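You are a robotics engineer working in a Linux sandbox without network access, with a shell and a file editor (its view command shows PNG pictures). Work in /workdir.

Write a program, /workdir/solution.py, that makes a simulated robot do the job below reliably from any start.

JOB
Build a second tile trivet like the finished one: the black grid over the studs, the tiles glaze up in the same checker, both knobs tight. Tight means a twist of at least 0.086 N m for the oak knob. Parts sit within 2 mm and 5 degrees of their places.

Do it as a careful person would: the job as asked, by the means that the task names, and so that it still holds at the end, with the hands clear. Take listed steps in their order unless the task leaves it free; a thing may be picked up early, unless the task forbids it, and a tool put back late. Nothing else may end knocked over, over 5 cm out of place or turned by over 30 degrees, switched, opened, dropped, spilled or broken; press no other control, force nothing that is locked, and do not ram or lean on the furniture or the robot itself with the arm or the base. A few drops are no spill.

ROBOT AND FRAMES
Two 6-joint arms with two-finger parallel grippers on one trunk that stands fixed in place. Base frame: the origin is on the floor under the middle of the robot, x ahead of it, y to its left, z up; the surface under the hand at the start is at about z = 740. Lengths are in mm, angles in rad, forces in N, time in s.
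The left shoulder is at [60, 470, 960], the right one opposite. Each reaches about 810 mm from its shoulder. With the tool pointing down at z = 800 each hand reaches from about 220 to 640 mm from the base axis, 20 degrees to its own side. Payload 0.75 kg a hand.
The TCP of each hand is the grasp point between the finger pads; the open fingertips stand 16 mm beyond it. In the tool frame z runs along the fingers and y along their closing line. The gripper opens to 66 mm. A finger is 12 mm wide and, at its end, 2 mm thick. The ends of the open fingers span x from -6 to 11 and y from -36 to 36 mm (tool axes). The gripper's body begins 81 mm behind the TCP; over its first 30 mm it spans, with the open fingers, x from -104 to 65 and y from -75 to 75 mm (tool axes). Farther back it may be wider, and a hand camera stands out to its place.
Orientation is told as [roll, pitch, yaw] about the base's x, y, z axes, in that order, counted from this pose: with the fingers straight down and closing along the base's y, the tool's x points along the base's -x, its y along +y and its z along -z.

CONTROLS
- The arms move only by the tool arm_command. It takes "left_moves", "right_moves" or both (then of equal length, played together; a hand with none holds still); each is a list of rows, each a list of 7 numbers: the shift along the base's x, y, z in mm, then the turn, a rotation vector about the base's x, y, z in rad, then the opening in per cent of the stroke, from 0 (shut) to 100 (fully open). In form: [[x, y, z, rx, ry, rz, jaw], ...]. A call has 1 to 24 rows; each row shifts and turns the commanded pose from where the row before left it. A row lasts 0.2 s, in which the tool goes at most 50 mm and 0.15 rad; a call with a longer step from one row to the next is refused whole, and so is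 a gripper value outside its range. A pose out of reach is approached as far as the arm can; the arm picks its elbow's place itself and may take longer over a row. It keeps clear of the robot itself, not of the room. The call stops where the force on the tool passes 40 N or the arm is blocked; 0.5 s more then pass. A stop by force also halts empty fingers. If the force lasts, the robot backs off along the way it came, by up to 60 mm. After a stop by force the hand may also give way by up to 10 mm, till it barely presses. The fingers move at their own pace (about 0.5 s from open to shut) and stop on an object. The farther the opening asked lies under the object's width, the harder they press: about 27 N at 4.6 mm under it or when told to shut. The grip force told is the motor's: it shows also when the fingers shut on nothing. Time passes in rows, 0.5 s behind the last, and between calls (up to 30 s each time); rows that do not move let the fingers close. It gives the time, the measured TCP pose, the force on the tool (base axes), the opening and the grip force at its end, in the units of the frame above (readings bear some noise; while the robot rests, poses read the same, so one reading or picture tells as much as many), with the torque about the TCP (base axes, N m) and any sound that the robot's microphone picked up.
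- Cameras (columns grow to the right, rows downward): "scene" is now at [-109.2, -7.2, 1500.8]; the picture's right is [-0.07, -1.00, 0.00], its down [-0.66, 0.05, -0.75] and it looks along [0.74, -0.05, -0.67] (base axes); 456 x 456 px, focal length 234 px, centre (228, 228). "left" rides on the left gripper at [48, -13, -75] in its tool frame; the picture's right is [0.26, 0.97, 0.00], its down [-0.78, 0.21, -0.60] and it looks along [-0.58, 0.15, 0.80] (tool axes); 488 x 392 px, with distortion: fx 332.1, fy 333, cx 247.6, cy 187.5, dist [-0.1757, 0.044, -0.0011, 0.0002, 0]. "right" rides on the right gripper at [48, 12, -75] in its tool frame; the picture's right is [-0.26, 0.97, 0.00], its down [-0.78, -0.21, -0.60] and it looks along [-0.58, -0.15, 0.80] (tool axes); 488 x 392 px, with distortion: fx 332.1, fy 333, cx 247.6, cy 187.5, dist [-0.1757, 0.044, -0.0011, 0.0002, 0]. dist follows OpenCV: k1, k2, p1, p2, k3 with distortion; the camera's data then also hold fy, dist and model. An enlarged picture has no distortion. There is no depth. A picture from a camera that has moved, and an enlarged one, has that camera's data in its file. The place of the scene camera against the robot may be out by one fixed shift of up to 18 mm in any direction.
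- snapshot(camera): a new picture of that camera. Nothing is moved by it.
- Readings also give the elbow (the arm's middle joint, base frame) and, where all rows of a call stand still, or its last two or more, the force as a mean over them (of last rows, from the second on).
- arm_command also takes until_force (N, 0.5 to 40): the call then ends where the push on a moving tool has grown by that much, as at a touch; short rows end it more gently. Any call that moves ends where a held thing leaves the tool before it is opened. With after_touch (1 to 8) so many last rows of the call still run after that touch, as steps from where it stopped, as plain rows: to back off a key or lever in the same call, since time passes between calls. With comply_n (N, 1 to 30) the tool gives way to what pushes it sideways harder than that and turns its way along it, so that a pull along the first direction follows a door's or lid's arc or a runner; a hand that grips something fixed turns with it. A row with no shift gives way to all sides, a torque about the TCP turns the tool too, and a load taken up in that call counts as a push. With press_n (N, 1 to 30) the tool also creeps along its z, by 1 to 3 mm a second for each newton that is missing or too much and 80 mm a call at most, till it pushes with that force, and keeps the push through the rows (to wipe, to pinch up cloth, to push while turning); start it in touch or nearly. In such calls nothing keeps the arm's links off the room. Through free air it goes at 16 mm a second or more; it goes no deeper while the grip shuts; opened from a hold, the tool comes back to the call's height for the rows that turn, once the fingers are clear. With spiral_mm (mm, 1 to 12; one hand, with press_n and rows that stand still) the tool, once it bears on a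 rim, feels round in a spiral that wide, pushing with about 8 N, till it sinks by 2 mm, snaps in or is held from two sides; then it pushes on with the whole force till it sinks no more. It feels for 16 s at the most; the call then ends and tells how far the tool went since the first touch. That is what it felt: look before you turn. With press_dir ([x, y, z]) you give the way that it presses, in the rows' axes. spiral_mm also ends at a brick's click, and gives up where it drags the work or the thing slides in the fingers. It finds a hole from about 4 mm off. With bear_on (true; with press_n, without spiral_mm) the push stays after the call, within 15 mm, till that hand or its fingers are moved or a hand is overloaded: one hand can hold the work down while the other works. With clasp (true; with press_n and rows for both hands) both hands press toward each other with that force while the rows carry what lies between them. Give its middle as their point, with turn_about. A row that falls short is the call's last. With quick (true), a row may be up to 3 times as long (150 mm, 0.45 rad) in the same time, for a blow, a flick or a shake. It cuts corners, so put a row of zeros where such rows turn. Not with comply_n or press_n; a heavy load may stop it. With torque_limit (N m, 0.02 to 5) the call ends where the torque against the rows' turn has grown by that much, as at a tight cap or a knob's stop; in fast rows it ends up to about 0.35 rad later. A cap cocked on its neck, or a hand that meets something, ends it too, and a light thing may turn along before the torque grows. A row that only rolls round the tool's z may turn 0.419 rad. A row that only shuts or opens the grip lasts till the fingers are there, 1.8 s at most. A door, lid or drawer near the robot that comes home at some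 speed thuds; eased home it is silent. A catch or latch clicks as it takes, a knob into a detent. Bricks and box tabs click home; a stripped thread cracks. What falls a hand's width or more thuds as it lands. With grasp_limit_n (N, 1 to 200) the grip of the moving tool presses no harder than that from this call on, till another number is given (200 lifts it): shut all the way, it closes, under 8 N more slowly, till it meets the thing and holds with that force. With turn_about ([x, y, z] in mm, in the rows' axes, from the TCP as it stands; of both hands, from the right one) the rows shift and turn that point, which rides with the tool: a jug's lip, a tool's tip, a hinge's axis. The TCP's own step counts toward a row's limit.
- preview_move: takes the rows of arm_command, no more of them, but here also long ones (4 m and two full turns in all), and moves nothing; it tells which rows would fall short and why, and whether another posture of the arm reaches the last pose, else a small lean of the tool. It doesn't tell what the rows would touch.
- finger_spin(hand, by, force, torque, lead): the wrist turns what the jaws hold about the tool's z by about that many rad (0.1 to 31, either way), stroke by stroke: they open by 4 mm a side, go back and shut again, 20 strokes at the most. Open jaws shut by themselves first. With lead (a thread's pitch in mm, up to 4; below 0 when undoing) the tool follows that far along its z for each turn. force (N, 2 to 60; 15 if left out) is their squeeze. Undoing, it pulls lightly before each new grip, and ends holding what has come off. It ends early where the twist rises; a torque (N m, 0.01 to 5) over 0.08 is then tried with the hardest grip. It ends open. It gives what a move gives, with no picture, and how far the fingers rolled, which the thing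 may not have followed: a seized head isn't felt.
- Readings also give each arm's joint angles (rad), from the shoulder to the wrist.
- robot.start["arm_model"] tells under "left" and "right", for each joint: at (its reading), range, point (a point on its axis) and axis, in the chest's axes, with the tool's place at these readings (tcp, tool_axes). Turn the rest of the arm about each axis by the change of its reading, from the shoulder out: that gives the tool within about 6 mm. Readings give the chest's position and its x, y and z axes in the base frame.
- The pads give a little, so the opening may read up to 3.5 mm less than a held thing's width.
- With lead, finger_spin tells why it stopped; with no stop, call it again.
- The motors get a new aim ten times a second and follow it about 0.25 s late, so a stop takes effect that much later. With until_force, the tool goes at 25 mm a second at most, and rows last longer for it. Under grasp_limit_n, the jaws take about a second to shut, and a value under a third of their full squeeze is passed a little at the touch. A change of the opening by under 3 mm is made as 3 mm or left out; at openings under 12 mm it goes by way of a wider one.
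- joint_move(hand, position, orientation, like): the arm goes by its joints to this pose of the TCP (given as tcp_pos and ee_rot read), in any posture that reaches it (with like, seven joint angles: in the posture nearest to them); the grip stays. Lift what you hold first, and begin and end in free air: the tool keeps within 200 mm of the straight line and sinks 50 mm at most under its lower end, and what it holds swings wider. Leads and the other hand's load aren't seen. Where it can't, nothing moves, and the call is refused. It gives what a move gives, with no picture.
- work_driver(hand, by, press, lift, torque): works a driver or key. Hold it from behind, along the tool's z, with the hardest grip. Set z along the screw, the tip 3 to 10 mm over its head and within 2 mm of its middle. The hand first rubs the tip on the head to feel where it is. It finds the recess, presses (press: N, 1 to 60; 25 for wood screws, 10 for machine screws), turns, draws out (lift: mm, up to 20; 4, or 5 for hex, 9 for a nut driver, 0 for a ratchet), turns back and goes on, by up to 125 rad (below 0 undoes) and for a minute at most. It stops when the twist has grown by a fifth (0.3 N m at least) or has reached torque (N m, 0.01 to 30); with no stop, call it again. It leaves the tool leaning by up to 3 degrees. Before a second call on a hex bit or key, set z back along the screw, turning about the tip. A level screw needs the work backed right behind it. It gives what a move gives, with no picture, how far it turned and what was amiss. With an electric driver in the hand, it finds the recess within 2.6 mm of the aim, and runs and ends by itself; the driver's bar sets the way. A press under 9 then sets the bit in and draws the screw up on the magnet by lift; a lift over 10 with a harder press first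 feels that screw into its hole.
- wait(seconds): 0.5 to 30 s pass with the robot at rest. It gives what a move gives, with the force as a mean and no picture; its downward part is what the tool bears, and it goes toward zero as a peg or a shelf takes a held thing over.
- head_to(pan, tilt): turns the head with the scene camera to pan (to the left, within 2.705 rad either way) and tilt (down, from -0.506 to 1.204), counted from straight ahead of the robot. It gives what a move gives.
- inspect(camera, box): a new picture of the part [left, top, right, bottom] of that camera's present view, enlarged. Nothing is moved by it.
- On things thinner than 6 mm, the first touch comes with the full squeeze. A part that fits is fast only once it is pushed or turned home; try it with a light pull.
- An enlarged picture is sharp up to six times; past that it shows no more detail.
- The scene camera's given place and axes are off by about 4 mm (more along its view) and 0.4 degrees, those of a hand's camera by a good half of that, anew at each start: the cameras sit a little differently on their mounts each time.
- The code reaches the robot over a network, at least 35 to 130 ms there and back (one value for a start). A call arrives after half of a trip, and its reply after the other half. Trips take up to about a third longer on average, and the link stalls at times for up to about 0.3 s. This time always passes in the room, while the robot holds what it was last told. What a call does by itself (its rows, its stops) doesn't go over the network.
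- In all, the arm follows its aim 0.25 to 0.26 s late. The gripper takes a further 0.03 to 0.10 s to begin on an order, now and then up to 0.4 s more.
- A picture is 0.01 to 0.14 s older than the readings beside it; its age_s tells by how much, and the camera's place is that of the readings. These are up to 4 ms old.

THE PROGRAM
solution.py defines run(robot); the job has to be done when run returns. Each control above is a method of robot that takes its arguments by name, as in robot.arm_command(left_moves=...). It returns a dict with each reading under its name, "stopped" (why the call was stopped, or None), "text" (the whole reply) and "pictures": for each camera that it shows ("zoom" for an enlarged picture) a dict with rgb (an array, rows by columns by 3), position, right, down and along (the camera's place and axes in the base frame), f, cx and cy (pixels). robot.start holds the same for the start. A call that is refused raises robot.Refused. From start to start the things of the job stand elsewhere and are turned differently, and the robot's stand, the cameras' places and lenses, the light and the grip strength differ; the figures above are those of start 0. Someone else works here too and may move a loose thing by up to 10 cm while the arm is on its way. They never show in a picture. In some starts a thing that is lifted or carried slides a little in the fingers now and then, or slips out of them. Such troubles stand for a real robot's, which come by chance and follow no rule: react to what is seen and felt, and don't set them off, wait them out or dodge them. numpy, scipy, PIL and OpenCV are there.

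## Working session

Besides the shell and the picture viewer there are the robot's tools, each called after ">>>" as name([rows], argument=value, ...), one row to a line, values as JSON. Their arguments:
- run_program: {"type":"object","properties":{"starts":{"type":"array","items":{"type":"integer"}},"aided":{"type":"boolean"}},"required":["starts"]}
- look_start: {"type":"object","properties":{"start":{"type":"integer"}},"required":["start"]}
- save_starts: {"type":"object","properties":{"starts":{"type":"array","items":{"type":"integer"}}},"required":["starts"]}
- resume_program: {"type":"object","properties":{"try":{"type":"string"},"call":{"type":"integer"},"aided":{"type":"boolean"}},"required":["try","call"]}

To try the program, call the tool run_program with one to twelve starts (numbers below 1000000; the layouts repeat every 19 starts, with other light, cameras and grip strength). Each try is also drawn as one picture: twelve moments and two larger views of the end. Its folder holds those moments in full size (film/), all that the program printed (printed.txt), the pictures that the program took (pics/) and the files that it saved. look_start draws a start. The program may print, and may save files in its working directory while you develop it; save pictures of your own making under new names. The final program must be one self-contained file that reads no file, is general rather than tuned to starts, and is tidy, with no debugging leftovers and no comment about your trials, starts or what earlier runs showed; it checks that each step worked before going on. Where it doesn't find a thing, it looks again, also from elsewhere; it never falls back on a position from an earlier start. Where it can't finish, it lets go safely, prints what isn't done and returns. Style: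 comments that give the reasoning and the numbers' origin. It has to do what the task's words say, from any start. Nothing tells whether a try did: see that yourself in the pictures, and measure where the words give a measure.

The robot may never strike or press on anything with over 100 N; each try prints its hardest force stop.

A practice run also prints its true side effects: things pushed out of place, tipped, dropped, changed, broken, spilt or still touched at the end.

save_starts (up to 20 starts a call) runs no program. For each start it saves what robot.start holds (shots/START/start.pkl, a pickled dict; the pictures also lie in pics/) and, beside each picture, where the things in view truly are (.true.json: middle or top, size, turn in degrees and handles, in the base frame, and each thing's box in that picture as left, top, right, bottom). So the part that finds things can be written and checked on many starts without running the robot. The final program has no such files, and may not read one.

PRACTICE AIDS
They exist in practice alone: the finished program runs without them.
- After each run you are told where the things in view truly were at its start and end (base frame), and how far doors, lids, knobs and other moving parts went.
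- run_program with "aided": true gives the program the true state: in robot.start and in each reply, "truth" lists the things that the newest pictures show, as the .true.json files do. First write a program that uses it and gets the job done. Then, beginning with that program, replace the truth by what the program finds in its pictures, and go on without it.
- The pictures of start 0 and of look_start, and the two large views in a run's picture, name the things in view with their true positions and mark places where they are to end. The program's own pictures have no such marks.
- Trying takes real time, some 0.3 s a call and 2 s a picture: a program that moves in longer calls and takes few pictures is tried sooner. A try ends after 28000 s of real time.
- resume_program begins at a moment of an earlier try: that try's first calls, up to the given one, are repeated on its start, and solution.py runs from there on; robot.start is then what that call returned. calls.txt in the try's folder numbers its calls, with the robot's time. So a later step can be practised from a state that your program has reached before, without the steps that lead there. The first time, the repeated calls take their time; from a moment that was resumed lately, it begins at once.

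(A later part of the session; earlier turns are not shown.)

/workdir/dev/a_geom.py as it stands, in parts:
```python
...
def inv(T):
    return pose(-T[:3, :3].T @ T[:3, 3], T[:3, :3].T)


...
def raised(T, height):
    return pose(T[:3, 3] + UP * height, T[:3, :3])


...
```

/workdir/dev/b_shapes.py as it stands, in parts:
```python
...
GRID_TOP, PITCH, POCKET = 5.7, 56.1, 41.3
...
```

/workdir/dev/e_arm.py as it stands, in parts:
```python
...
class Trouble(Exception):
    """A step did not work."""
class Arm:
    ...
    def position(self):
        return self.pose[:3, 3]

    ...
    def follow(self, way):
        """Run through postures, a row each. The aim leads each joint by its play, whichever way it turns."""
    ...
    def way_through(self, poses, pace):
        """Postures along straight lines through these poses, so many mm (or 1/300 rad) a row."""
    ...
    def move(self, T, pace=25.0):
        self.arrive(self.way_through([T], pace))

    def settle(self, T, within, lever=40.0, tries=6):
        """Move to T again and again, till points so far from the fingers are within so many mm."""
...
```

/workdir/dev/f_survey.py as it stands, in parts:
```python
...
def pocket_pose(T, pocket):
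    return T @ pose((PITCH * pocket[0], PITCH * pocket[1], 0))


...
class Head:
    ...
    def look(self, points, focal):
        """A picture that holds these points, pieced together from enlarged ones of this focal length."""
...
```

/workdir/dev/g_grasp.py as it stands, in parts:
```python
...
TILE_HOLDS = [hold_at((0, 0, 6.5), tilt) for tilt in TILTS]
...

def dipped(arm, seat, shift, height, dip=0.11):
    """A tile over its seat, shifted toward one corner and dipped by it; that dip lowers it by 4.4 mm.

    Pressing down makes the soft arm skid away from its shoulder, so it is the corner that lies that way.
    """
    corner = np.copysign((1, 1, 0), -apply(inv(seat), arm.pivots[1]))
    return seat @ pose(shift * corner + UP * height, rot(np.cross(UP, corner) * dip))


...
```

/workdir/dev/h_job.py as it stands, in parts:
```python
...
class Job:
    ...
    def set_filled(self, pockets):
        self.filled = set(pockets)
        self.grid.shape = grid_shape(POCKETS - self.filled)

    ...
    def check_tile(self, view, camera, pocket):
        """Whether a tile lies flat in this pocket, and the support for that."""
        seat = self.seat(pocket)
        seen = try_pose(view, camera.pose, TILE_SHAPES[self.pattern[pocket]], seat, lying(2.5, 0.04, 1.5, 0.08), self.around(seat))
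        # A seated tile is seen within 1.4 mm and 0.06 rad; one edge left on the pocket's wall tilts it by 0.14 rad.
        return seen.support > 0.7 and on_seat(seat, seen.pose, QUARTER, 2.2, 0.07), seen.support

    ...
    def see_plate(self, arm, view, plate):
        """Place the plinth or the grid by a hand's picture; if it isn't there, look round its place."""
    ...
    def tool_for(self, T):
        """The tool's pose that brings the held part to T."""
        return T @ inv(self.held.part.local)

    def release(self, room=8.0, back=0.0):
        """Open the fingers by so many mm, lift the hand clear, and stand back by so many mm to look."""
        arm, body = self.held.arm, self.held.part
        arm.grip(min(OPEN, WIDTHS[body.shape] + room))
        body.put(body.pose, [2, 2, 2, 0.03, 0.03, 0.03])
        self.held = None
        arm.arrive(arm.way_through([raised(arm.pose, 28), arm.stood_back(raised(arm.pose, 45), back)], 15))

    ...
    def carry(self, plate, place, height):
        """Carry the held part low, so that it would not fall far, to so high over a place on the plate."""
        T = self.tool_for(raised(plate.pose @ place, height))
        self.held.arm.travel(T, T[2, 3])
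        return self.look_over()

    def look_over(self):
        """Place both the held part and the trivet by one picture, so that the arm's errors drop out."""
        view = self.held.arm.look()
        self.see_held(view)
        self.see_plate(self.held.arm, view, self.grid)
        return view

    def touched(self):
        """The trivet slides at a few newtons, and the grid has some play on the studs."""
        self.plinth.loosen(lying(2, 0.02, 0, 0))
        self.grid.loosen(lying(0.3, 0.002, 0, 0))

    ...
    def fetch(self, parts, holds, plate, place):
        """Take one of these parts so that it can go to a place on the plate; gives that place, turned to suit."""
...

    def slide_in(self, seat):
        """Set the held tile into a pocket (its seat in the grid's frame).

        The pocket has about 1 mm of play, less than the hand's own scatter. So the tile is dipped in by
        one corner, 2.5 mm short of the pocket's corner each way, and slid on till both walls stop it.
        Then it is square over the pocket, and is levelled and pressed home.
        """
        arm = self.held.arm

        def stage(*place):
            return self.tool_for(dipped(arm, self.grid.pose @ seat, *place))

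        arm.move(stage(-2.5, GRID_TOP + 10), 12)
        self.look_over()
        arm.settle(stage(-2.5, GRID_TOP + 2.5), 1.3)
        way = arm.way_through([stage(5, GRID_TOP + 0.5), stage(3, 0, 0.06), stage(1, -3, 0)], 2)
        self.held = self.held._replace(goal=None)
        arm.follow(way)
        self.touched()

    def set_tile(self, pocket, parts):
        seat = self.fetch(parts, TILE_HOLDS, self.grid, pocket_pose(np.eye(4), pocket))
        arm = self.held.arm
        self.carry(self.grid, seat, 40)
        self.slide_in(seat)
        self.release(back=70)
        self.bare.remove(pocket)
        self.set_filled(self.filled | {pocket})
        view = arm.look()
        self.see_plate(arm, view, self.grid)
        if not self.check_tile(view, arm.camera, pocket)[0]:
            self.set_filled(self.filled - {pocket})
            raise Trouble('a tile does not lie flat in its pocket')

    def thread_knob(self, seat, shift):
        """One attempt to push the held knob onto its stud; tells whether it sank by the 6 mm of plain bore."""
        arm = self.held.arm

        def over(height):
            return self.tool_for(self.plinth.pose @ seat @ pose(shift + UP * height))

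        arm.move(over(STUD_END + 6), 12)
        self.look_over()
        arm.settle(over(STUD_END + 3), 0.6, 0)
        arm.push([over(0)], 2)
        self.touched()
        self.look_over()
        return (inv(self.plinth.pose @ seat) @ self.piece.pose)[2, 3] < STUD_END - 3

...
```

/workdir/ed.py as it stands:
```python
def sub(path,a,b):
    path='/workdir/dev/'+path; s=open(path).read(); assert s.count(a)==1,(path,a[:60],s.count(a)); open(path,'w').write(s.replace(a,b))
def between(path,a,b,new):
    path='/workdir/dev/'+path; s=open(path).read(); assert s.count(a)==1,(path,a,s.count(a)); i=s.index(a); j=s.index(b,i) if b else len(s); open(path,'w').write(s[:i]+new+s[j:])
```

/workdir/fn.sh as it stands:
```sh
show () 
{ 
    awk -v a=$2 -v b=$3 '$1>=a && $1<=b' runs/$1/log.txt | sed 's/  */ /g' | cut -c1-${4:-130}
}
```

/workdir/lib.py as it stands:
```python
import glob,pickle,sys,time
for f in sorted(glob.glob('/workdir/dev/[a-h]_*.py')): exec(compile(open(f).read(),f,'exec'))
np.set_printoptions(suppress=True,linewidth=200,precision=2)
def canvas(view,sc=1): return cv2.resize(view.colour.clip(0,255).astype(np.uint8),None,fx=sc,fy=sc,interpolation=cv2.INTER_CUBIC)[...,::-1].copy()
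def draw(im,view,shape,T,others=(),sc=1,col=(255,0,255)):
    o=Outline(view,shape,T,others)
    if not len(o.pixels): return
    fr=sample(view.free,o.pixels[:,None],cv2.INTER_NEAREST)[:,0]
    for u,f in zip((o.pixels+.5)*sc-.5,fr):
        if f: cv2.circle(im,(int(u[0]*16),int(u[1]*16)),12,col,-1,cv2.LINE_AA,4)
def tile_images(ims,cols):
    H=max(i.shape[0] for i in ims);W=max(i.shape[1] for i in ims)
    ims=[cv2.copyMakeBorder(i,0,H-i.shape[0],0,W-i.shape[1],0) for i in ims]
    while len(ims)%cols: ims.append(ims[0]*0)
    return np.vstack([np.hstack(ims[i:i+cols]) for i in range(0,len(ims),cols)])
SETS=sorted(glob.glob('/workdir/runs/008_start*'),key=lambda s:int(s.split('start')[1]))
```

```bash
cd /workdir && python - <<'E'
from ed import *
between('h_job.py',"    def slide_in(self, seat):","    def thread_knob(",'''    def slide_in(self, seat):
        """One attempt to set the held tile into a pocket (its seat in the grid's frame); tells whether it sank.

        The pocket has about 1 mm of play, less than the hand's own scatter. So the tile is dipped in by one
        corner, 5 mm short of the pocket's corner each way, till its side corners bear on the grid. Under that
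        light push it slides on till both walls stop it; then it is square, and is levelled and pressed home.
        """
        arm = self.held.arm

        def stage(*place):
            return self.tool_for(dipped(arm, self.grid.pose @ seat, *place))

        arm.move(raised(arm.pose, max(0.0, stage(0, GRID_TOP + 8)[2, 3] - arm.position[2])), 5)
        arm.move(stage(-5, GRID_TOP + 10), 12)
        self.look_over()
        arm.settle(stage(-5, GRID_TOP + 3.5), 1.3)
        way = arm.way_through([stage(-5, GRID_TOP - 4), stage(2, GRID_TOP - 5), stage(0, -3, 0)], 2)
        self.held = self.held._replace(goal=None)
        arm.follow(way)
        self.touched()
        self.look_over()
        return (inv(self.grid.pose @ seat) @ self.piece.pose)[2, 3] < GRID_TOP - 2

    def set_tile(self, pocket, parts):
        seat = self.fetch(parts, TILE_HOLDS, self.grid, pocket_pose(np.eye(4), pocket))
        arm = self.held.arm
        self.carry(self.grid, seat, 40)
        any(self.slide_in(seat) for _ in range(3))
        self.release(back=70)
        self.bare.remove(pocket)
        self.set_filled(self.filled | {pocket})
        view = arm.look()
        self.see_plate(arm, view, self.grid)
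        if not self.check_tile(view, arm.camera, pocket)[0]:
            self.set_filled(self.filled - {pocket})
            raise Trouble('a tile does not lie flat in its pocket')

''')
sub('g_grasp.py',"dip=0.11):","dip=0.13):")
sub('g_grasp.py',"lowers it by 4.4 mm","lowers it by 5.2 mm")
E
. ./fn.sh; for s in 6 7 10 2; do echo == $s; grep "take_stock:\|gather\|TROUBLE" runs/035_start$s/log.txt | sed 's/  */ /g' | cut -c1-330; done; show 035_start7 88 135 120 | grep -v "see grid"
```

```text
== 6
 12 5 take_stock: edge 272.0 on False filled 0 loose g[551 311 745]1.00 c[400 236 745]0.98 c[477 312 743]0.97 g[401 310 746]0.96 c[592 245 749]0.95 c[475 236 745]0.93 g[552 387 745]0.89 g[477 387 744]0.83 g[401 386 745]0.76 k[ 319 -435 737]0.94 k[ 424 -465 737]0.94
 36 52 take_stock: edge 266.0 on False filled 0 loose g[393 311 745]0.99 c[467 237 746]0.98 g[542 313 746]0.98 c[392 236 746]0.97 c[469 313 744]0.93 g[543 388 745]0.93 g[468 388 744]0.92 c[587 248 748]0.88 g[392 386 745]0.83 k[ 316 -433 737]0.94 k[ 422 -464 737]0.93
 95 184 take_stock: edge 262.0 on True filled 0 loose g[390 310 746]0.98 g[540 311 745]0.97 c[389 236 746]0.97 c[464 236 746]0.97 g[541 385 745]0.93 c[466 311 744]0.93 c[582 245 749]0.86 g[466 386 744]0.84 g[391 386 745]0.81 c[258 -11 747]0.71 k[ 306 -433 737]0.94 k[ 411 -464 737]0.94
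 95 184 gather 9
 152 461 gather: g[390 310 753]t0 g[540 311 752]t0 c[389 236 753]t0 c[464 236 753]t0 g[541 385 752]t0 c[466 311 751]t0 g[466 386 751]t0 g[391 386 752]t0
 533 1194 TROUBLE no tile for a free pocket is in view and in reach
 544 1198 take_stock: edge 258.0 on True filled 8 loose c[578 247 748]0.88 c[ 338 -108 747]0.76 c[272 -8 751]0.75 c[ 475 -104 750]0.72 k[ 304 -431 737]0.94 k[ 409 -462 737]0.94
 544 1198 gather 1
== 7
 10 4 take_stock: edge 252.0 on False filled 0 loose c[550 306 748]1.00 c[337 284 742]0.98 c[441 361 747]0.97 c[453 292 747]0.95 g[346 434 744]0.89 g[526 445 746]0.87 g[452 443 745]0.87 g[528 370 745]0.86 c[ 268 -211 749]0.83 g[368 352 745]0.79 k[ 462 -398 737]0.94 k[ 336 -371 739]0.89
 33 61 take_stock: edge 256.0 on False filled 0 loose c[554 304 748]0.98 c[340 283 742]0.97 c[445 360 747]0.97 c[456 291 747]0.96 g[350 434 743]0.90 g[457 442 744]0.89 g[533 369 745]0.87 g[531 443 745]0.86 g[372 352 744]0.85 k[ 463 -398 738]0.95 k[ 337 -371 740]0.88
 76 142 take_stock: edge 256.0 on True filled 0 loose c[339 282 741]0.98 c[551 303 747]0.98 c[454 290 746]0.96 c[442 358 747]0.95 g[348 432 743]0.89 g[530 367 745]0.87 g[528 441 746]0.86 g[370 350 744]0.85 g[453 440 744]0.84 k[ 463 -400 738]0.95 k[ 336 -373 740]0.88
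 76 142 gather 9
 130 401 gather: c[551 303 754]t0 c[454 290 753]t0 c[442 358 754]t0 g[348 432 750]t0 g[530 367 752]t0 g[528 441 752]t0 g[370 350 751]t0 g[453 440 751]t0
 517 1092 TROUBLE no tile for a free pocket is in view and in reach
 527 1096 take_stock: edge 254.0 on True filled 8 loose c[337 282 741]0.98 k[ 466 -399 738]0.95 k[ 339 -372 739]0.88
 527 1096 gather 1
== 10
 12 4 take_stock: edge 248.0 on False filled 0 loose c[457 366 744]1.00 c[447 291 746]0.97 c[327 306 746]0.88 g[464 440 745]0.87 g[390 448 744]0.87 g[531 358 745]0.86 g[539 433 745]0.82 c[559 278 744]0.79 g[381 372 745]0.73 k[ 331 -416 736]0.93 k[ 353 -327 739]0.90
 38 57 take_stock: edge 248.0 on False filled 0 loose c[455 362 745]1.00 c[447 287 746]0.96 g[389 444 745]0.88 g[464 437 744]0.88 g[539 429 745]0.88 c[327 302 746]0.86 g[531 355 745]0.82 g[381 369 745]0.80 c[557 276 748]0.77 k[ 333 -420 737]0.93 k[ 354 -331 739]0.88
 81 131 take_stock: edge 248.0 on True filled 0 loose c[455 362 743]1.00 c[445 286 746]0.98 g[537 428 745]0.88 c[325 301 746]0.87 g[389 443 743]0.87 g[463 436 744]0.83 g[529 353 745]0.79 c[557 275 746]0.72 g[380 368 745]0.71 k[ 331 -421 736]0.90 k[ 352 -332 739]0.88
 81 131 gather 9
 122 361 gather: c[455 361 750]t0 c[445 286 753]t0 g[537 428 752]t0 c[325 301 753]t0 g[389 443 750]t0 g[463 436 751]t0 g[529 353 752]t0 g[380 368 752]t0
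 441 985 TROUBLE no tile for a free pocket is in view and in reach
 452 989 take_stock: edge 248.0 on True filled 8 loose c[246 62 751]0.72 k[ 331 -421 737]0.93 k[ 352 -333 740]0.91
 452 989 gather 1
 506 1250 gather: 
 506 1250 TROUBLE no tile for a free pocket is in view and in reach
 517 1265 take_stock: edge 248.0 on True filled 8 loose c[558 274 745]0.73 k[ 333 -421 736]0.95 k[ 354 -333 739]0.91
 517 1265 gather 1
== 2
 12 5 take_stock: edge 248.0 on False filled 0 loose c[561 117 746]0.98 g[456 255 746]0.96 c[456 180 747]0.96 g[531 257 746]0.94 c[458 105 747]0.94 g[383 178 745]0.93 g[534 182 745]0.93 g[358 250 745]0.89 c[344 96 742]0.85 k[ 474 -585 738]0.95 k[ 315 -526 738]0.91
 39 63 take_stock: edge 254.0 on False filled 0 loose c[463 112 747]1.00 c[566 123 747]0.96 c[464 187 745]0.96 g[390 185 744]0.94 g[537 263 746]0.93 g[363 257 745]0.89 c[352 105 741]0.88 g[462 261 746]0.85 g[539 188 746]0.85 k[ 318 -519 738]0.91 k[ 478 -578 738]0.91
 72 130 take_stock: edge 258.0 on True filled 0 loose c[567 126 747]0.98 c[465 115 747]0.98 c[465 190 745]0.96 g[464 264 745]0.95 c[353 108 741]0.95 g[540 191 746]0.93 g[538 266 746]0.93 g[365 260 745]0.89 g[391 188 745]0.87 k[ 480 -575 738]0.95 k[ 320 -515 739]0.91
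 72 130 gather 9
 120 371 gather: c[567 126 754]t0 c[465 115 754]t0 c[465 190 752]t0 g[464 264 752]t0 g[540 191 753]t0 g[538 266 753]t0 g[365 260 752]t0 g[391 188 752]t0
 275 658 TROUBLE a part is not where it was
 286 662 take_stock: edge 256.0 on True filled 3 loose c[566 128 747]0.97 g[423 208 746]0.96 c[355 108 740]0.96 g[364 260 745]0.93 g[539 193 746]0.92 g[537 267 747]0.81 c[615 594 746]0.68 k[ 483 -574 738]0.95 k[ 323 -515 739]0.91
 286 662 gather 6
 338 945 gather: c[566 128 754]t0 g[423 208 752]t0 g[364 260 752]t0 g[539 193 753]t0 g[537 267 754]t0
 392 1045 TROUBLE a tile does not lie flat in its pocket
 403 1049 take_stock: edge 256.0 on True filled 4 loose c[566 128 747]0.98 c[355 108 740]0.96 g[423 208 746]0.95 g[539 193 746]0.92 g[537 267 747]0.85 k[ 483 -573 739]0.93 k[ 323 -515 739]0.90
 403 1049 gather 5
 88 210 stance green 0.12 off[ 22. -16. 5.] [347.7 14.5 776.5] yaw-177.2 tilt180.0 TRUE z762 t0
 89 221 travel: left miss[-0. -1.3 0.6] [-0.4 -0.3 -0.2] F[-6. 9. -1.]
 90 221 stance green -0.03 off[20. 1. -3.] [339.6 99.5 762.2] yaw61.0 tilt89.9 TRUE z762 t0
 91 232 travel: left miss[ 1. 1.8 -1.5] [0.5 0.4 0. ] F[ 8. -10. -3.]
 92 232 stance cream 0.25 off[ 20. -3. -10.] [334. 142.9 761.5] yaw-113.7 tilt180.0 TRUE z762 t0
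 96 251 travel: right miss[-1.6 -0.7 -1.5] [-0.4 0.2 0.2] F[ -8. -11. 0.]
 97 251 stance cream 0.02 off[ -8. -11. 22.] [349.8 -44.4 783.8] yaw173.1 tilt62.3 TRUE z762 t0
 101 270 travel: left miss[-1.7 0.1 -2.2] [ 0. 0.3 -0.2] F[-8. 12. -1.]
 102 270 stance green 0.00 off[-32. -7. 21.] [337.8 27.6 788. ] yaw35.5 tilt108.0 TRUE z762 t0
 106 292 travel: right miss[-1.4 -0.5 -1.4] [-0.2 0.3 0.2] F[ -5. -15. 0.]
 107 292 stance green 0.40 off[18. 4. 18.] [287.9 -10.7 785.8] yaw97.6 tilt110.7 TRUE z762 t0
 111 314 travel: left miss[-1. -0.2 -1.6] [-0. 0.2 0.1] F[-4. 11. 2.]
 112 314 stance green 0.28 off[ 16. -20. 13.] [288.2 6.3 783.9] yaw92.4 tilt146.8 TRUE z762 t0
 113 325 travel: left miss[ 0.5 1.2 -0.5] [ 0.7 -0. -0.1] F[ 5. -13. -2.]
 114 325 stance cream 0.09 off[-7. 6. 20.] [257.8 97.9 785. ] yaw-11.0 tilt89.7 TRUE z762 t0
 115 338 travel: left miss[-0. -0.1 1.6] [-0.6 -0.3 -0. ] F[-6. 12. -1.]
 116 338 stance green 0.13 off[-24. -3. 29.] [307.5 28.1 797.1] yaw161.2 tilt118.2 TRUE z762 t0
 117 349 travel: left miss[ 0.5 0.5 -1.5] [ 0.4 0.2 -0.3] F[ 6. -12. -3.]
 118 349 stance green 0.04 off[-1. -0. 7.] [318.6 91.8 779.2] yaw-146.3 tilt180.0 TRUE z762 t0
 119 360 travel: left miss[-0.5 -0.3 -0.2] [ 0. -0.1 0. ] F[ 6. -10. -2.]
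 120 360 stance cream 0.29 off[-14. 5. 10.] [303.1 146.3 779.2] yaw108.8 tilt127.9 TRUE z762 t0
 124 381 travel: right miss[-1.5 1. -2.9] [ 0.1 0.1 -0. ] F[ -8. -14. -0.]
 125 381 stance cream 0.04 off[ 0. -4. 25.] [352.7 -44.4 789.6] yaw162.5 tilt89.9 TRUE z762 t0
 129 401 travel: left miss[-0.5 -0.3 -1.4] [ 0. 0. -0.] F[-8. 11. 0.]
 130 401 stance green 0.17 off[-20. -22. 1.] [355.5 11.8 772.5] yaw-177.2 tilt180.0 TRUE z762 t0
 130 401 gather: c[551 303 754]t0 c[454 290 753]t0 c[442 358 754]t0 g[348 432 750]t0 g[530 367 752]t0 g[528 441 752]t0 g
 130 401 set_tile (1, 1)
 131 415 travel: left miss[-1. 2.2 -0.9] [0.2 0.8 0.3] F[14. 0. -2.]
 132 415 stance green 0.92 off[-11. -1. 2.] [517. 440.3 747.1] yaw3.7 tilt0.1 TRUE z756 t0
 134 417 see green 0.92 d1.6/0.1 [516.9 441. 748. ] yaw-86.3 tilt0.1
 134 417 grab left green tilt-0 q[ 0.08 0.59 1.63 0.02 0.91 -1.4 ]
 135 418 settle: True miss[-1.4 0.4 2.1] [0.1 0.2 0.1] F[-2. 0. 3.]
```

```bash
cd /workdir && . ./fn.sh; grep -h "check hand" runs/035_start*/log.txt | sed 's/  */ /g' | awk '{print}' | grep -v "True [01].[09]" | cut -c1-100; echo; show 033_start2 1480 1760 120 | grep -v "check head\|>> arm" | awk '!/roll|grip: |settle/ || /short 0.[1-9]|short [1-9]/' | head -90
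```

```text
 559 1059 check hand (-1, -1) True 0.85 xy0.7 z-0.0 t2.6 y-0.1 TRUE z766 t0
 392 1045 check hand (1, -1) False 0.99 xy0.7 z-1.9 t4.3 y-0.3 TRUE z766 t0
 533 1194 check hand (-1, -1) True 0.85 xy0.6 z-0.7 t2.2 y0.0 TRUE z766 t0
 430 791 check hand (0, -1) False 0.95 xy3.9 z1.9 t12.7 y0.8 TRUE z769 t10

1486 5364 see grid 1.00 d0.6/0.1 [354.7 -71.2 760. ] yaw89.8 tilt0.1
1487 5364 see grid 1.00 d0.1/0.0 [354.7 -71.2 760. ] yaw89.8 tilt0.1
1487 5364 take_stock: edge 256.0 on True filled 9 loose k[ 485 -574 738]0.95 k[ 325 -516 739]0.90
1487 5364 screw_knob 
1487 5364 gather 2
1487 5364 gather: k[ 485 -574 754]t0 k[ 325 -516 755]t0
1487 5364 put_on [Sighting(sh
1488 5385 travel: right miss[-0.2 -0.9 0.8] [ 0. -0.2 0.2] F[3. 0. 5.]
1489 5385 stance knob 0.89 off[-8. 8. 9.] [ 316.5 -508.1 747.4] yaw0.0 tilt0.0 
1491 5387 see knob 0.76 d0.4/0.1 [ 316.5 -508.1 747.7] yaw-0.1 tilt0.0
1491 5387 grab right knob tilt0 q[-0.14 0.12 2.44 -0.02 0.6 -0.1 ]
1496 5397 travel: right miss[-3.2 0.3 -4.2] [-0. 0.7 0.2] F[-6. -7. 0.]
1497 5397 see knob 0.82 d2.0/0.4 held [ 1. 0.1 25.5] yaw-180.0 tilt179.6
1497 5397 see grid 1.00 d1.0/0.2 [354.7 -71.2 760. ] yaw89.9 tilt0.1
1497 5397 see stud 1.00 d0.1/0.0 [ 353.9 -178.6 765.7] yaw89.8 tilt0.1
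1497 5397 thread_knob [[ 0.87 
1499 5399 see knob 0.77 d0.4/0.4 held [ 1.1 0.1 25.2] yaw-180.0 tilt179.3
1499 5399 see grid 1.00 d0.2/0.1 [354.7 -71.2 760. ] yaw89.9 tilt0.1
1501 5402 push: miss[0.6 0.1 2.8] [0.1 0. 0.1] F[-2. -0. 13.]
1502 5402 see knob 0.81 d3.0/2.0 held [ 1.9 0.2 22.2] yaw180.0 tilt178.5
1502 5402 see grid 0.88 d0.5/0.1 [355.1 -71.3 760. ] yaw89.8 tilt0.1
1502 5402 thread_knob: True [0.38 0.03 6.12]
1502 5402 tighten -107.0
1567 5600 roll: 3.30 short 1.904 lag -0.028 M-0.05 w28.3 at[ 351.9 -178.9 794.3]
1575 5612 roll: 3.30 short 2.208 lag 0.000 M0.02 w0.0 at[ 354.9 -189.2 792.3]
1582 5621 TROUBLE a knob has come off its stud
1583 5622 release at [ 360.1 -182. 771.4] yaw137.2 tilt2.1
1585 5624 take_stock 
1595 5628 see grid 0.96 d11.4/3.3 [350.3 -60.9 760. ] yaw86.5 tilt0.1
1596 5628 see grid 0.97 d0.0/0.0 [350.3 -60.9 760. ] yaw86.5 tilt0.1
1596 5628 take_stock: edge 256.0 on True filled 9 loose k[ 485 -574 738]0.95
1596 5628 screw_knob 
1596 5628 gather 2
1597 5649 travel: right miss[-1.3 -1.9 -0.8] [-0.1 0.4 -0.1] F[-7. -8. 2.]
1598 5649 see grid 0.92 d0.5/0.1 [350.3 -60.9 760. ] yaw86.5 tilt0.1
1598 5649 stance knob 0.55 off[-11. 2. 19.] [ 342.5 -168.1 768.2] yaw-0.0 tilt0.0 
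1599 5652 travel: right miss[-0.6 1.4 -0.7] [-0.3 -0.1 0.2] F[ 5. 12. -2.]
1600 5652 see grid 1.00 d0.5/0.1 [350.3 -60.9 760. ] yaw86.5 tilt0.1
1600 5652 stance knob 0.44 off[ 8. -1. 21.] [ 250.8 -118. 782.1] yaw2.0 tilt76.5 
1602 5660 travel: right miss[ 2.9 -0.5 1.6] [-0.3 -1. -0. ] F[ 9. -1. -2.]
1603 5660 stance knob 0.25 off[ -4. -6. -12.] [ 304. -506.4 737.2] yaw-0.0 tilt0.0 
1605 5669 travel: right miss[-0.5 -1.1 -3.2] [ 0. 0.5 -0.2] F[-7. -9. -0.]
1606 5669 see grid 0.98 d0.3/0.0 [350.3 -60.9 760. ] yaw86.5 tilt0.1
1606 5669 stance knob 0.82 off[-11. 1. 20.] [ 343.3 -168.9 768.6] yaw0.0 tilt0.0 
1606 5669 gather: k[ 485 -574 754]t0 k[ 343 -169 785]t0
1607 5672 travel: right miss[-1. -1.6 -1.6] [-0.6 0.1 0.1] F[ 8. 9. -3.]
1609 5674 see knob 0.68 d1.8/0.4 [ 342.9 -168.5 767.4] yaw90.4 tilt0.0
1609 5674 grab right knob tilt0 q[ 0.82 0.43 1.82 -0.01 0.92 -0.72]
1613 5679 tighten -107.0
1615 5681 roll: 3.30 short 3.210 lag -0.002 M-0.11 w28.3 at[ 342. -168.5 793.2]
1620 5687 roll: 3.30 short 3.045 lag -0.002 M-0.2 w28.3 at[ 342.1 -168.2 793. ]
1621 5688 release at [ 342.3 -168.5 767.1] yaw123.5 tilt0.5
1624 5691 see grid 0.95 d1.8/0.6 [349.3 -61.5 760. ] yaw85.8 tilt0.1
1624 5691 knob check 0.64 [-0.4 -0.89 0.78] 
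1624 5691 take_stock 
1634 5694 see grid 1.00 d0.5/0.1 [349.6 -61.1 760. ] yaw85.9 tilt0.1
1635 5694 see grid 1.00 d0.0/0.0 [349.6 -61.1 760. ] yaw85.9 tilt0.1
1635 5694 take_stock: edge 256.0 on True filled 9 loose k[ 485 -574 738]0.95
1635 5694 screw_knob 
1635 5694 gather 1
1635 5694 gather: k[ 485 -574 754]t0
1635 5694 put_on [Sighting(sh
1637 5723 travel: right miss[-1.2 -1.1 -1.2] [-0. 0.2 -0.6] F[-10. 3. 2.]
1638 5723 stance knob 0.95 off[-5. 2. 2.] [ 479.5 -571.5 740.1] yaw0.0 tilt0.1 
1640 5729 see knob 0.87 d0.6/0.6 [ 479.7 -571.5 740.3] yaw90.6 tilt0.1
1640 5729 grab right knob tilt-10 q[-0.14 0.52 1.78 -0.24 0.85 -1.54]
1646 5746 travel: right miss[-2. -0.4 -0.9] [-0.1 0.2 0.6] F[ -7. -11. 0.]
1647 5746 see knob 0.97 d1.1/0.3 held [ 4.9 -0.1 27.7] yaw-180.0 tilt170.4
1647 5746 see grid 1.00 d0.5/0.0 [349.6 -61.1 760. ] yaw85.9 tilt0.0
1647 5746 set_down [[ 0.44 0
1650 5750 push: miss[ 1. -0.2 1.8] [ 0. -0.1 0. ] F[ -6. -11. 4.]
1650 5750 release at [298.6 -1.3 773.4] yaw-64.1 tilt0.2
1656 5766 travel: left miss[-2.2 0. -1.5] [ 0.2 0.2 -0.4] F[-5. 11. 1.]
1657 5766 stance knob 0.66 off[-1. -1. 1.] [297.5 -2.2 774. ] yaw0.1 tilt0.1 
1659 5768 see knob 0.70 d0.6/0.9 [298. -2.4 774.1] yaw-0.8 tilt0.1
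1659 5768 grab left knob tilt0 q[ 1.12 0.76 1.19 -0.04 1.21 1.17]
1666 5781 travel: left miss[-0.6 2.7 -1.1] [0.3 0.2 0.3] F[ 8. -12. -3.]
1667 5781 see knob 0.85 d1.2/0.2 held [-1.5 -0. 25.7] yaw180.0 tilt179.8
1667 5781 see grid 1.00 d0.5/0.2 [349.6 -61.1 760. ] yaw85.9 tilt0.0
1667 5781 see stud 1.00 d0.5/0.1 [356.4 45.7 765.6] yaw86.0 tilt0.1
1667 5781 thread_knob [[ -0.87 -0
1669 5783 see knob 0.78 d0.1/0.1 held [-1.6 -0. 25.7] yaw-180.0 tilt179.9
1669 5783 see grid 1.00 d0.4/0.1 [349.5 -61.1 760. ] yaw85.9 tilt0.1
1676 5791 push: miss[-0.1 -0.2 5.4] [-0.1 -0.1 -0.1] F[-3. 4. 8.]
1677 5791 see knob 0.94 d0.1/0.2 held [-1.7 0. 25.8] yaw-180.0 tilt179.8
1677 5791 see grid 1.00 d0.5/0.1 [349.3 -60.8 760. ] yaw86.0 tilt0.1
1677 5791 thread_knob: True [0.7 0.3 5.38]
1677 5791 tighten 107.0
1740 5966 roll: 3.30 short 0.223 lag -0.009 M-0.3 w28.3 at[352.6 45.5 791.8]
1741 5967 release at [352.3 45.4 766.1] yaw-150.9 tilt2.3
```

```bash
cd /workdir && . ./fn.sh; show 033_start2 1555 1584 170; echo; show 033_start2 1732 1756 130 | grep -v "check head"; for s in 1 3; do grep "short [1-9]\|short 0.[1-9]\|short 0.0[4-9]\|0.10 short\|knob check" runs/033_start$s/log.txt | sed 's/  */ /g'; done; show 035_start8 405 436 150; grep -n "knob\|went" runs/033_start1/printed.txt | head
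```

```text
1556 5560 grip: 0 -> 28.3
1557 5569 roll: 3.30 short 0.083 lag 0.053 M-0.01 w28.3 at[ 354.1 -179.5 794.1]
1558 5570 roll: 0.10 short 0.002 lag 0.056 M0.01 w28.3 at[ 354.1 -179.5 794.1]
1559 5572 grip: 41 -> 40.3
1560 5577 roll: -3.38 short -0.094 lag -0.039 M-0.07 w40.3 at[ 354.4 -178.6 793.7]
1561 5578 grip: 0 -> 28.3
1562 5586 roll: 3.30 short 0.092 lag 0.058 M0.07 w28.3 at[ 354.8 -179.4 793.8]
1563 5586 roll: 0.10 short -0.000 lag 0.058 M0.02 w28.3 at[ 354.8 -179.4 793.7]
1564 5589 grip: 41 -> 40.3
1565 5594 roll: -3.40 short -0.095 lag -0.042 M-0.01 w40.3 at[ 353.7 -178.1 792.6]
1566 5595 grip: 0 -> 28.3
1567 5600 >> arm_command stopped in row 11 (right hand): the torque grew by the amount asked; the commanded pose is now the measured one
1567 5600 roll: 3.30 short 1.904 lag -0.028 M-0.05 w28.3 at[ 351.9 -178.9 794.3]
1568 5601 roll: 0.10 short 0.035 lag 0.007 M0.18 w28.3 at[ 351.9 -179. 794.2]
1569 5602 grip: 41 -> 40.3
1570 5605 roll: -1.58 short 0.026 lag 0.010 M0.09 w40.3 at[ 351.5 -179.2 789.4]
1572 5607 settle: True miss[ 0.1 -1.4 -0.9] [ 0.8 -0.6 0.2] F[-6. -6. 2.]
1574 5609 grip: 0 -> 28.3
1575 5612 >> arm_command stopped in row 8 (right hand): the held thing left the tool; the commanded pose is now the measured one
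1575 5612 roll: 3.30 short 2.208 lag 0.000 M0.02 w0.0 at[ 354.9 -189.2 792.3]
1576 5613 roll: 0.10 short 0.007 lag 0.007 M-0.05 w0.0 at[ 354.4 -189.1 792.3]
1577 5615 grip: 41 -> 40.0
1578 5617 roll: -1.20 short 0.028 lag 0.034 M-0.02 w40.3 at[ 361. -193.9 792.4]
1580 5619 settle: False miss[ 3. -1.4 0.5] [ 0.7 0.2 -0.5] F[11. 7. -4.]
1582 5621 grip: 0 -> 0.0
1582 5621 TROUBLE a knob has come off its stud
1583 5622 release at [ 360.1 -182. 771.4] yaw137.2 tilt2.1
1584 5623 grip: 38 -> 38.1

1732 5939 grip: 41 -> 40.3
1733 5944 roll: -3.40 short -0.052 lag -0.020 M-0.02 w40.3 at[356.5 45.1 793.3]
1734 5945 grip: 0 -> 28.3
1735 5952 roll: 3.30 short 0.059 lag 0.040 M-0.01 w28.3 at[353.8 45.9 792.5]
1736 5953 roll: 0.10 short -0.006 lag 0.034 M0.0 w28.3 at[353.8 46. 792.6]
1737 5954 grip: 41 -> 40.3
1738 5960 roll: -3.41 short -0.050 lag -0.023 M0.05 w40.3 at[356. 46.1 792.2]
1739 5961 grip: 0 -> 28.3
1740 5966 >> arm_command stopped in row 23 (left hand): the torque grew by the amount asked; the commanded pose is now the measure
1740 5966 roll: 3.30 short 0.223 lag -0.009 M-0.3 w28.3 at[352.6 45.5 791.8]
1741 5967 roll: 0.10 short 0.050 lag 0.041 M0.26 w28.3 at[352.8 45.8 791.9]
1741 5967 release at [352.3 45.4 766.1] yaw-150.9 tilt2.3
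1742 5969 grip: 44 -> 43.4
1744 5971 see grid 0.90 d1.5/0.8 [348.5 -59.5 760. ] yaw86.9 tilt0.1
1744 5971 knob check 0.80 [-0.37 0.03 0.02] 
1744 5971 take_stock 
1754 5974 see grid 1.00 d0.5/0.0 [348.6 -59.9 760. ] yaw86.9 tilt0.0
1755 5974 see grid 1.00 d0.0/0.0 [348.6 -60. 760. ] yaw86.9 tilt0.0
1755 5974 take_stock: edge 256.0 on True filled 9 loose 
1755 5974 cpu 3148
 529 992 roll: 3.30 short 0.052 lag 0.033 M-0.03 w28.1 at[ 417.8 -117.4 794. ]
 530 993 roll: 0.10 short -0.005 lag 0.028 M0.03 w28.1 at[ 417.9 -117.3 794. ]
 534 1008 roll: 3.30 short 0.055 lag 0.041 M0.1 w28.1 at[ 417.9 -117.7 794.3]
 535 1009 roll: 0.10 short -0.005 lag 0.036 M-0.01 w28.1 at[ 417.9 -117.6 794.4]
 539 1023 roll: 3.30 short 0.069 lag 0.046 M0.09 w28.1 at[ 417.7 -117.9 792.9]
 540 1024 roll: 0.10 short -0.003 lag 0.043 M0.03 w28.1 at[ 417.7 -117.9 792.9]
 544 1040 roll: 3.30 short 0.078 lag 0.052 M0.04 w28.1 at[ 417.8 -117.6 792.6]
 545 1041 roll: 0.10 short -0.003 lag 0.049 M0.01 w28.1 at[ 418. -117.6 792.6]
 549 1056 roll: 3.30 short 0.085 lag 0.050 M0.04 w28.1 at[ 418.3 -118.6 792.1]
 550 1057 roll: 0.10 short 0.006 lag 0.057 M0.12 w28.1 at[ 418.3 -118.5 792.1]
 554 1071 roll: 3.30 short 1.061 lag -0.006 M-0.21 w26.9 at[ 415. -117.7 793.1]
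 555 1072 roll: 0.10 short 0.037 lag 0.031 M0.19 w26.5 at[ 415.1 -117.7 793. ]
 558 1074 knob check 0.67 [ 0.35 0.16 -0.09] 
 631 1241 roll: 3.30 short 0.046 lag 0.033 M0.06 w27.7 at[405. 96.5 794. ]
 632 1242 roll: 0.10 short -0.002 lag 0.031 M0.0 w27.7 at[405.1 96.5 794. ]
 636 1258 roll: 3.30 short 0.053 lag 0.036 M0.09 w28.1 at[407.4 97. 794.9]
 637 1259 roll: 0.10 short -0.007 lag 0.028 M-0.01 w28.1 at[407.3 97. 794.9]
 641 1273 roll: 3.30 short 0.062 lag 0.044 M0.01 w28.1 at[408.2 97.1 794. ]
 642 1274 roll: 0.10 short -0.005 lag 0.038 M-0.01 w28.1 at[408.2 97.1 794. ]
 646 1286 roll: 3.30 short 0.064 lag 0.047 M0.07 w28.1 at[408.8 98.9 791.9]
 647 1287 roll: 0.10 short -0.002 lag 0.045 M0.05 w28.1 at[408.9 98.7 791.7]
 651 1303 roll: 3.30 short 0.066 lag 0.047 M-0.01 w28.1 at[412.4 99.4 791.8]
 652 1304 roll: 0.10 short -0.000 lag 0.047 M0.02 w28.1 at[412.5 99.2 791.8]
 656 1319 roll: 3.30 short 0.086 lag 0.060 M0.03 w26.9 at[412.7 100. 790.1]
 657 1320 roll: 0.10 short 0.002 lag 0.063 M0.03 w26.9 at[412.7 99.7 790. ]
 661 1336 roll: 3.30 short 0.355 lag -0.013 M-0.16 w28.1 at[412.2 100.8 791.7]
 662 1337 roll: 0.10 short 0.047 lag 0.034 M0.17 w28.1 at[412.1 100.7 791.7]
 665 1340 knob check 0.66 [ 0.07 -0.1 0.28] 
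 407 728 roll: 3.30 short 0.041 lag 0.023 M0.16 w28.1 at[ 364. -168.4 796.7]
 408 730 roll: 0.10 short -0.008 lag 0.015 M0.04 w28.1 at[ 363.9 -168.5 796.6]
 412 746 roll: 3.30 short 0.040 lag 0.022 M0.09 w28.3 at[ 362.9 -167.5 797.1]
 413 747 roll: 0.10 short -0.007 lag 0.015 M-0.06 w28.3 at[ 362.8 -167.5 797.1]
 421 779 roll: 3.30 short 0.055 lag 0.028 M0.08 w28.3 at[ 361.6 -165.9 797.1]
 422 780 roll: 0.10 short 0.000 lag 0.028 M0.12 w28.3 at[ 361.5 -165.9 797.2]
 426 795 roll: 3.30 short 0.059 lag 0.027 M0.02 w28.3 at[ 361.7 -165.3 796. ]
 427 796 roll: 0.10 short 0.010 lag 0.038 M0.11 w28.3 at[ 361.7 -165.4 795.9]
 431 812 roll: 3.30 short 0.065 lag 0.030 M-0.03 w28.3 at[ 362.1 -164.6 795.6]
 432 813 roll: 0.10 short -0.001 lag 0.029 M-0.01 w28.3 at[ 362.1 -164.7 795.6]
 436 829 roll: 3.30 short 0.074 lag 0.036 M-0.05 w28.3 at[ 361.8 -164.7 794.5]
 437 830 roll: 0.10 short 0.001 lag 0.037 M-0.07 w28.3 at[ 361.8 -164.7 794.5]
 441 844 roll: 3.30 short 0.081 lag 0.040 M-0.04 w28.3 at[ 361.8 -164.6 795.2]
 442 845 roll: 0.10 short -0.006 lag 0.034 M-0.06 w28.3 at[ 361.7 -164.7 795.2]
 446 861 roll: 3.30 short 0.095 lag 0.049 M0.1 w28.3 at[ 361.4 -164.8 793.7]
 447 861 roll: 0.10 short -0.009 lag 0.040 M-0.01 w28.3 at[ 361.3 -164.8 793.8]
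 451 876 roll: 3.30 short 0.091 lag 0.040 M-0.02 w28.3 at[ 362. -165.1 794.3]
 452 877 roll: 0.10 short 0.014 lag 0.054 M0.12 w28.3 at[ 362. -165.2 794.2]
 456 892 roll: 3.30 short 0.110 lag 0.055 M0.08 w28.3 at[ 361.2 -164.6 793.1]
 457 892 roll: 0.10 short -0.002 lag 0.053 M-0.04 w28.3 at[ 361.3 -164.6 793.1]
 461 904 roll: 3.30 short 2.585 lag 0.004 M-0.09 w28.3 at[ 358.8 -165. 796.1]
 462 904 roll: 0.10 short 0.046 lag 0.050 M0.2 w28.3 at[ 358.8 -165. 795.9]
 465 908 knob check 0.61 [-2.25 -1.08 0.5 ] 
 548 1103 roll: 3.30 short 0.047 lag 0.026 M0.02 w28.3 at[362.4 51. 796.1]
 549 1103 roll: 0.10 short -0.004 lag 0.022 M0.11 w28.3 at[362.2 51.2 796.1]
 553 1118 roll: 3.30 short 0.047 lag 0.031 M0.14 w28.3 at[363.2 51.7 795.3]
 554 1118 roll: 0.10 short 0.002 lag 0.033 M0.02 w28.3 at[363.2 51.8 795.3]
 558 1133 roll: 3.30 short 0.050 lag 0.030 M0.07 w28.3 at[363.9 52.4 794.6]
 559 1134 roll: 0.10 short 0.008 lag 0.038 M0.13 w28.3 at[363.8 52.5 794.6]
 563 1148 roll: 3.30 short 0.057 lag 0.035 M-0.02 w28.3 at[365.4 52.2 794.7]
 564 1149 roll: 0.10 short 0.006 lag 0.041 M0.07 w28.3 at[365.3 52.3 793.9]
 568 1165 roll: 3.30 short 0.183 lag -0.001 M-0.14 w28.3 at[364.5 52.7 793.1]
 569 1166 roll: 0.10 short 0.044 lag 0.043 M0.18 w28.3 at[364.4 52.7 793.1]
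 572 1169 knob check 0.78 [-1.03 -0.04 0.29] 
 405 747 see cream 1.00 d0.2/0.1 held [ 8. 0.1 22.1] yaw179.8 tilt160.9
 405 747 see grid 0.97 d0.7/0.6 [367.4 41.3 760.1] yaw89.3 tilt0.1
 405 747 X D l [ 0. -56.] read [ 1.3 1. -0.1] seen [ 0. 0.8 -0. ] t0.3 push 0.7 slid 0.2/0.1 F[ 7. -8. 1.] TRUE z768 t6
 408 751 settle: True miss[0.1 0.4 0.5] [ 0.2 -0. -0.1] F[ 1. -2. 3.]
 411 758 see cream 1.00 d0.1/0.1 held [ 8. 0.2 22. ] yaw179.8 tilt160.9
 411 758 see grid 0.98 d0.6/0.1 [367.2 41.2 760.1] yaw89.3 tilt0.1
 411 758 X A l [ 0. -56.] read [3.9 4.2 5.8] seen [4.1 4.8 6. ] t1.1 push 0.2 slid 0.1/0.1 F[ 9. -10. 3.] TRUE z774 t6
 415 764 settle: True miss[ 0.4 -0.1 0.7] [ 0.1 -0.2 0.2] F[-10. 9. 4.]
 418 772 see cream 1.00 d0.1/0.1 held [ 8. 0.1 22.1] yaw179.9 tilt160.9
 418 772 see grid 0.97 d1.9/0.6 [368.6 40.1 760.1] yaw88.6 tilt0.1
 418 772 X B l [ 0. -56.] read [ 1.6 1.9 -0.4] seen [ 0. 0.8 -0. ] t0.4 push 1.9 slid 0.1/0.0 F[ 6. -6. 0.] TRUE z768 t6
 424 780 settle: True miss[-0.6 0.2 -1.7] [0.1 0.1 0.1] F[ 0. 0. -6.]
 427 788 see cream 1.00 d0.0/0.0 held [ 8. 0.1 22.1] yaw179.9 tilt160.9
 427 788 see grid 0.98 d1.1/0.3 [369.2 39.2 760.1] yaw88.4 tilt0.1
 427 788 X C l [ 0. -56.] read [4.5 1. 1.9] seen [3.7 0.7 2.4] t0.6 push 1.0 slid 0.0/0.0 F[ 9. -10. 0.] TRUE z770 t6
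 427 788 release at [425.8 34. 762.6] yaw88.8 tilt0.6
 428 789 grip: 48 -> 48.0
 430 791 see grid 0.99 d2.0/0.2 [370. 38.9 760.1] yaw88.4 tilt0.1
 430 791 check hand (0, -1) False 0.95 xy3.9 z1.9 t12.7 y0.8 TRUE z769 t10
 430 791 TROUBLE a tile does not lie flat in its pocket
 430 791 take_stock 
```

```bash
cd /workdir && python - <<'E'
import cv2,numpy as np
from lib import tile_images
ims=[]
for r,n in (('033_start3',465),('033_start3',572),('033_start1',558),('033_start1',665),('033_start2',1598),('033_start2',1657)):
    im=cv2.imread(f'runs/{r}/d{n:04d}.jpg'); ims.append(cv2.resize(im[110:330,130:370],None,fx=1.8,fy=1.8,interpolation=cv2.INTER_CUBIC))
cv2.imwrite('v/a.png',tile_images(ims,3))
E
```

```text
(no output)
```

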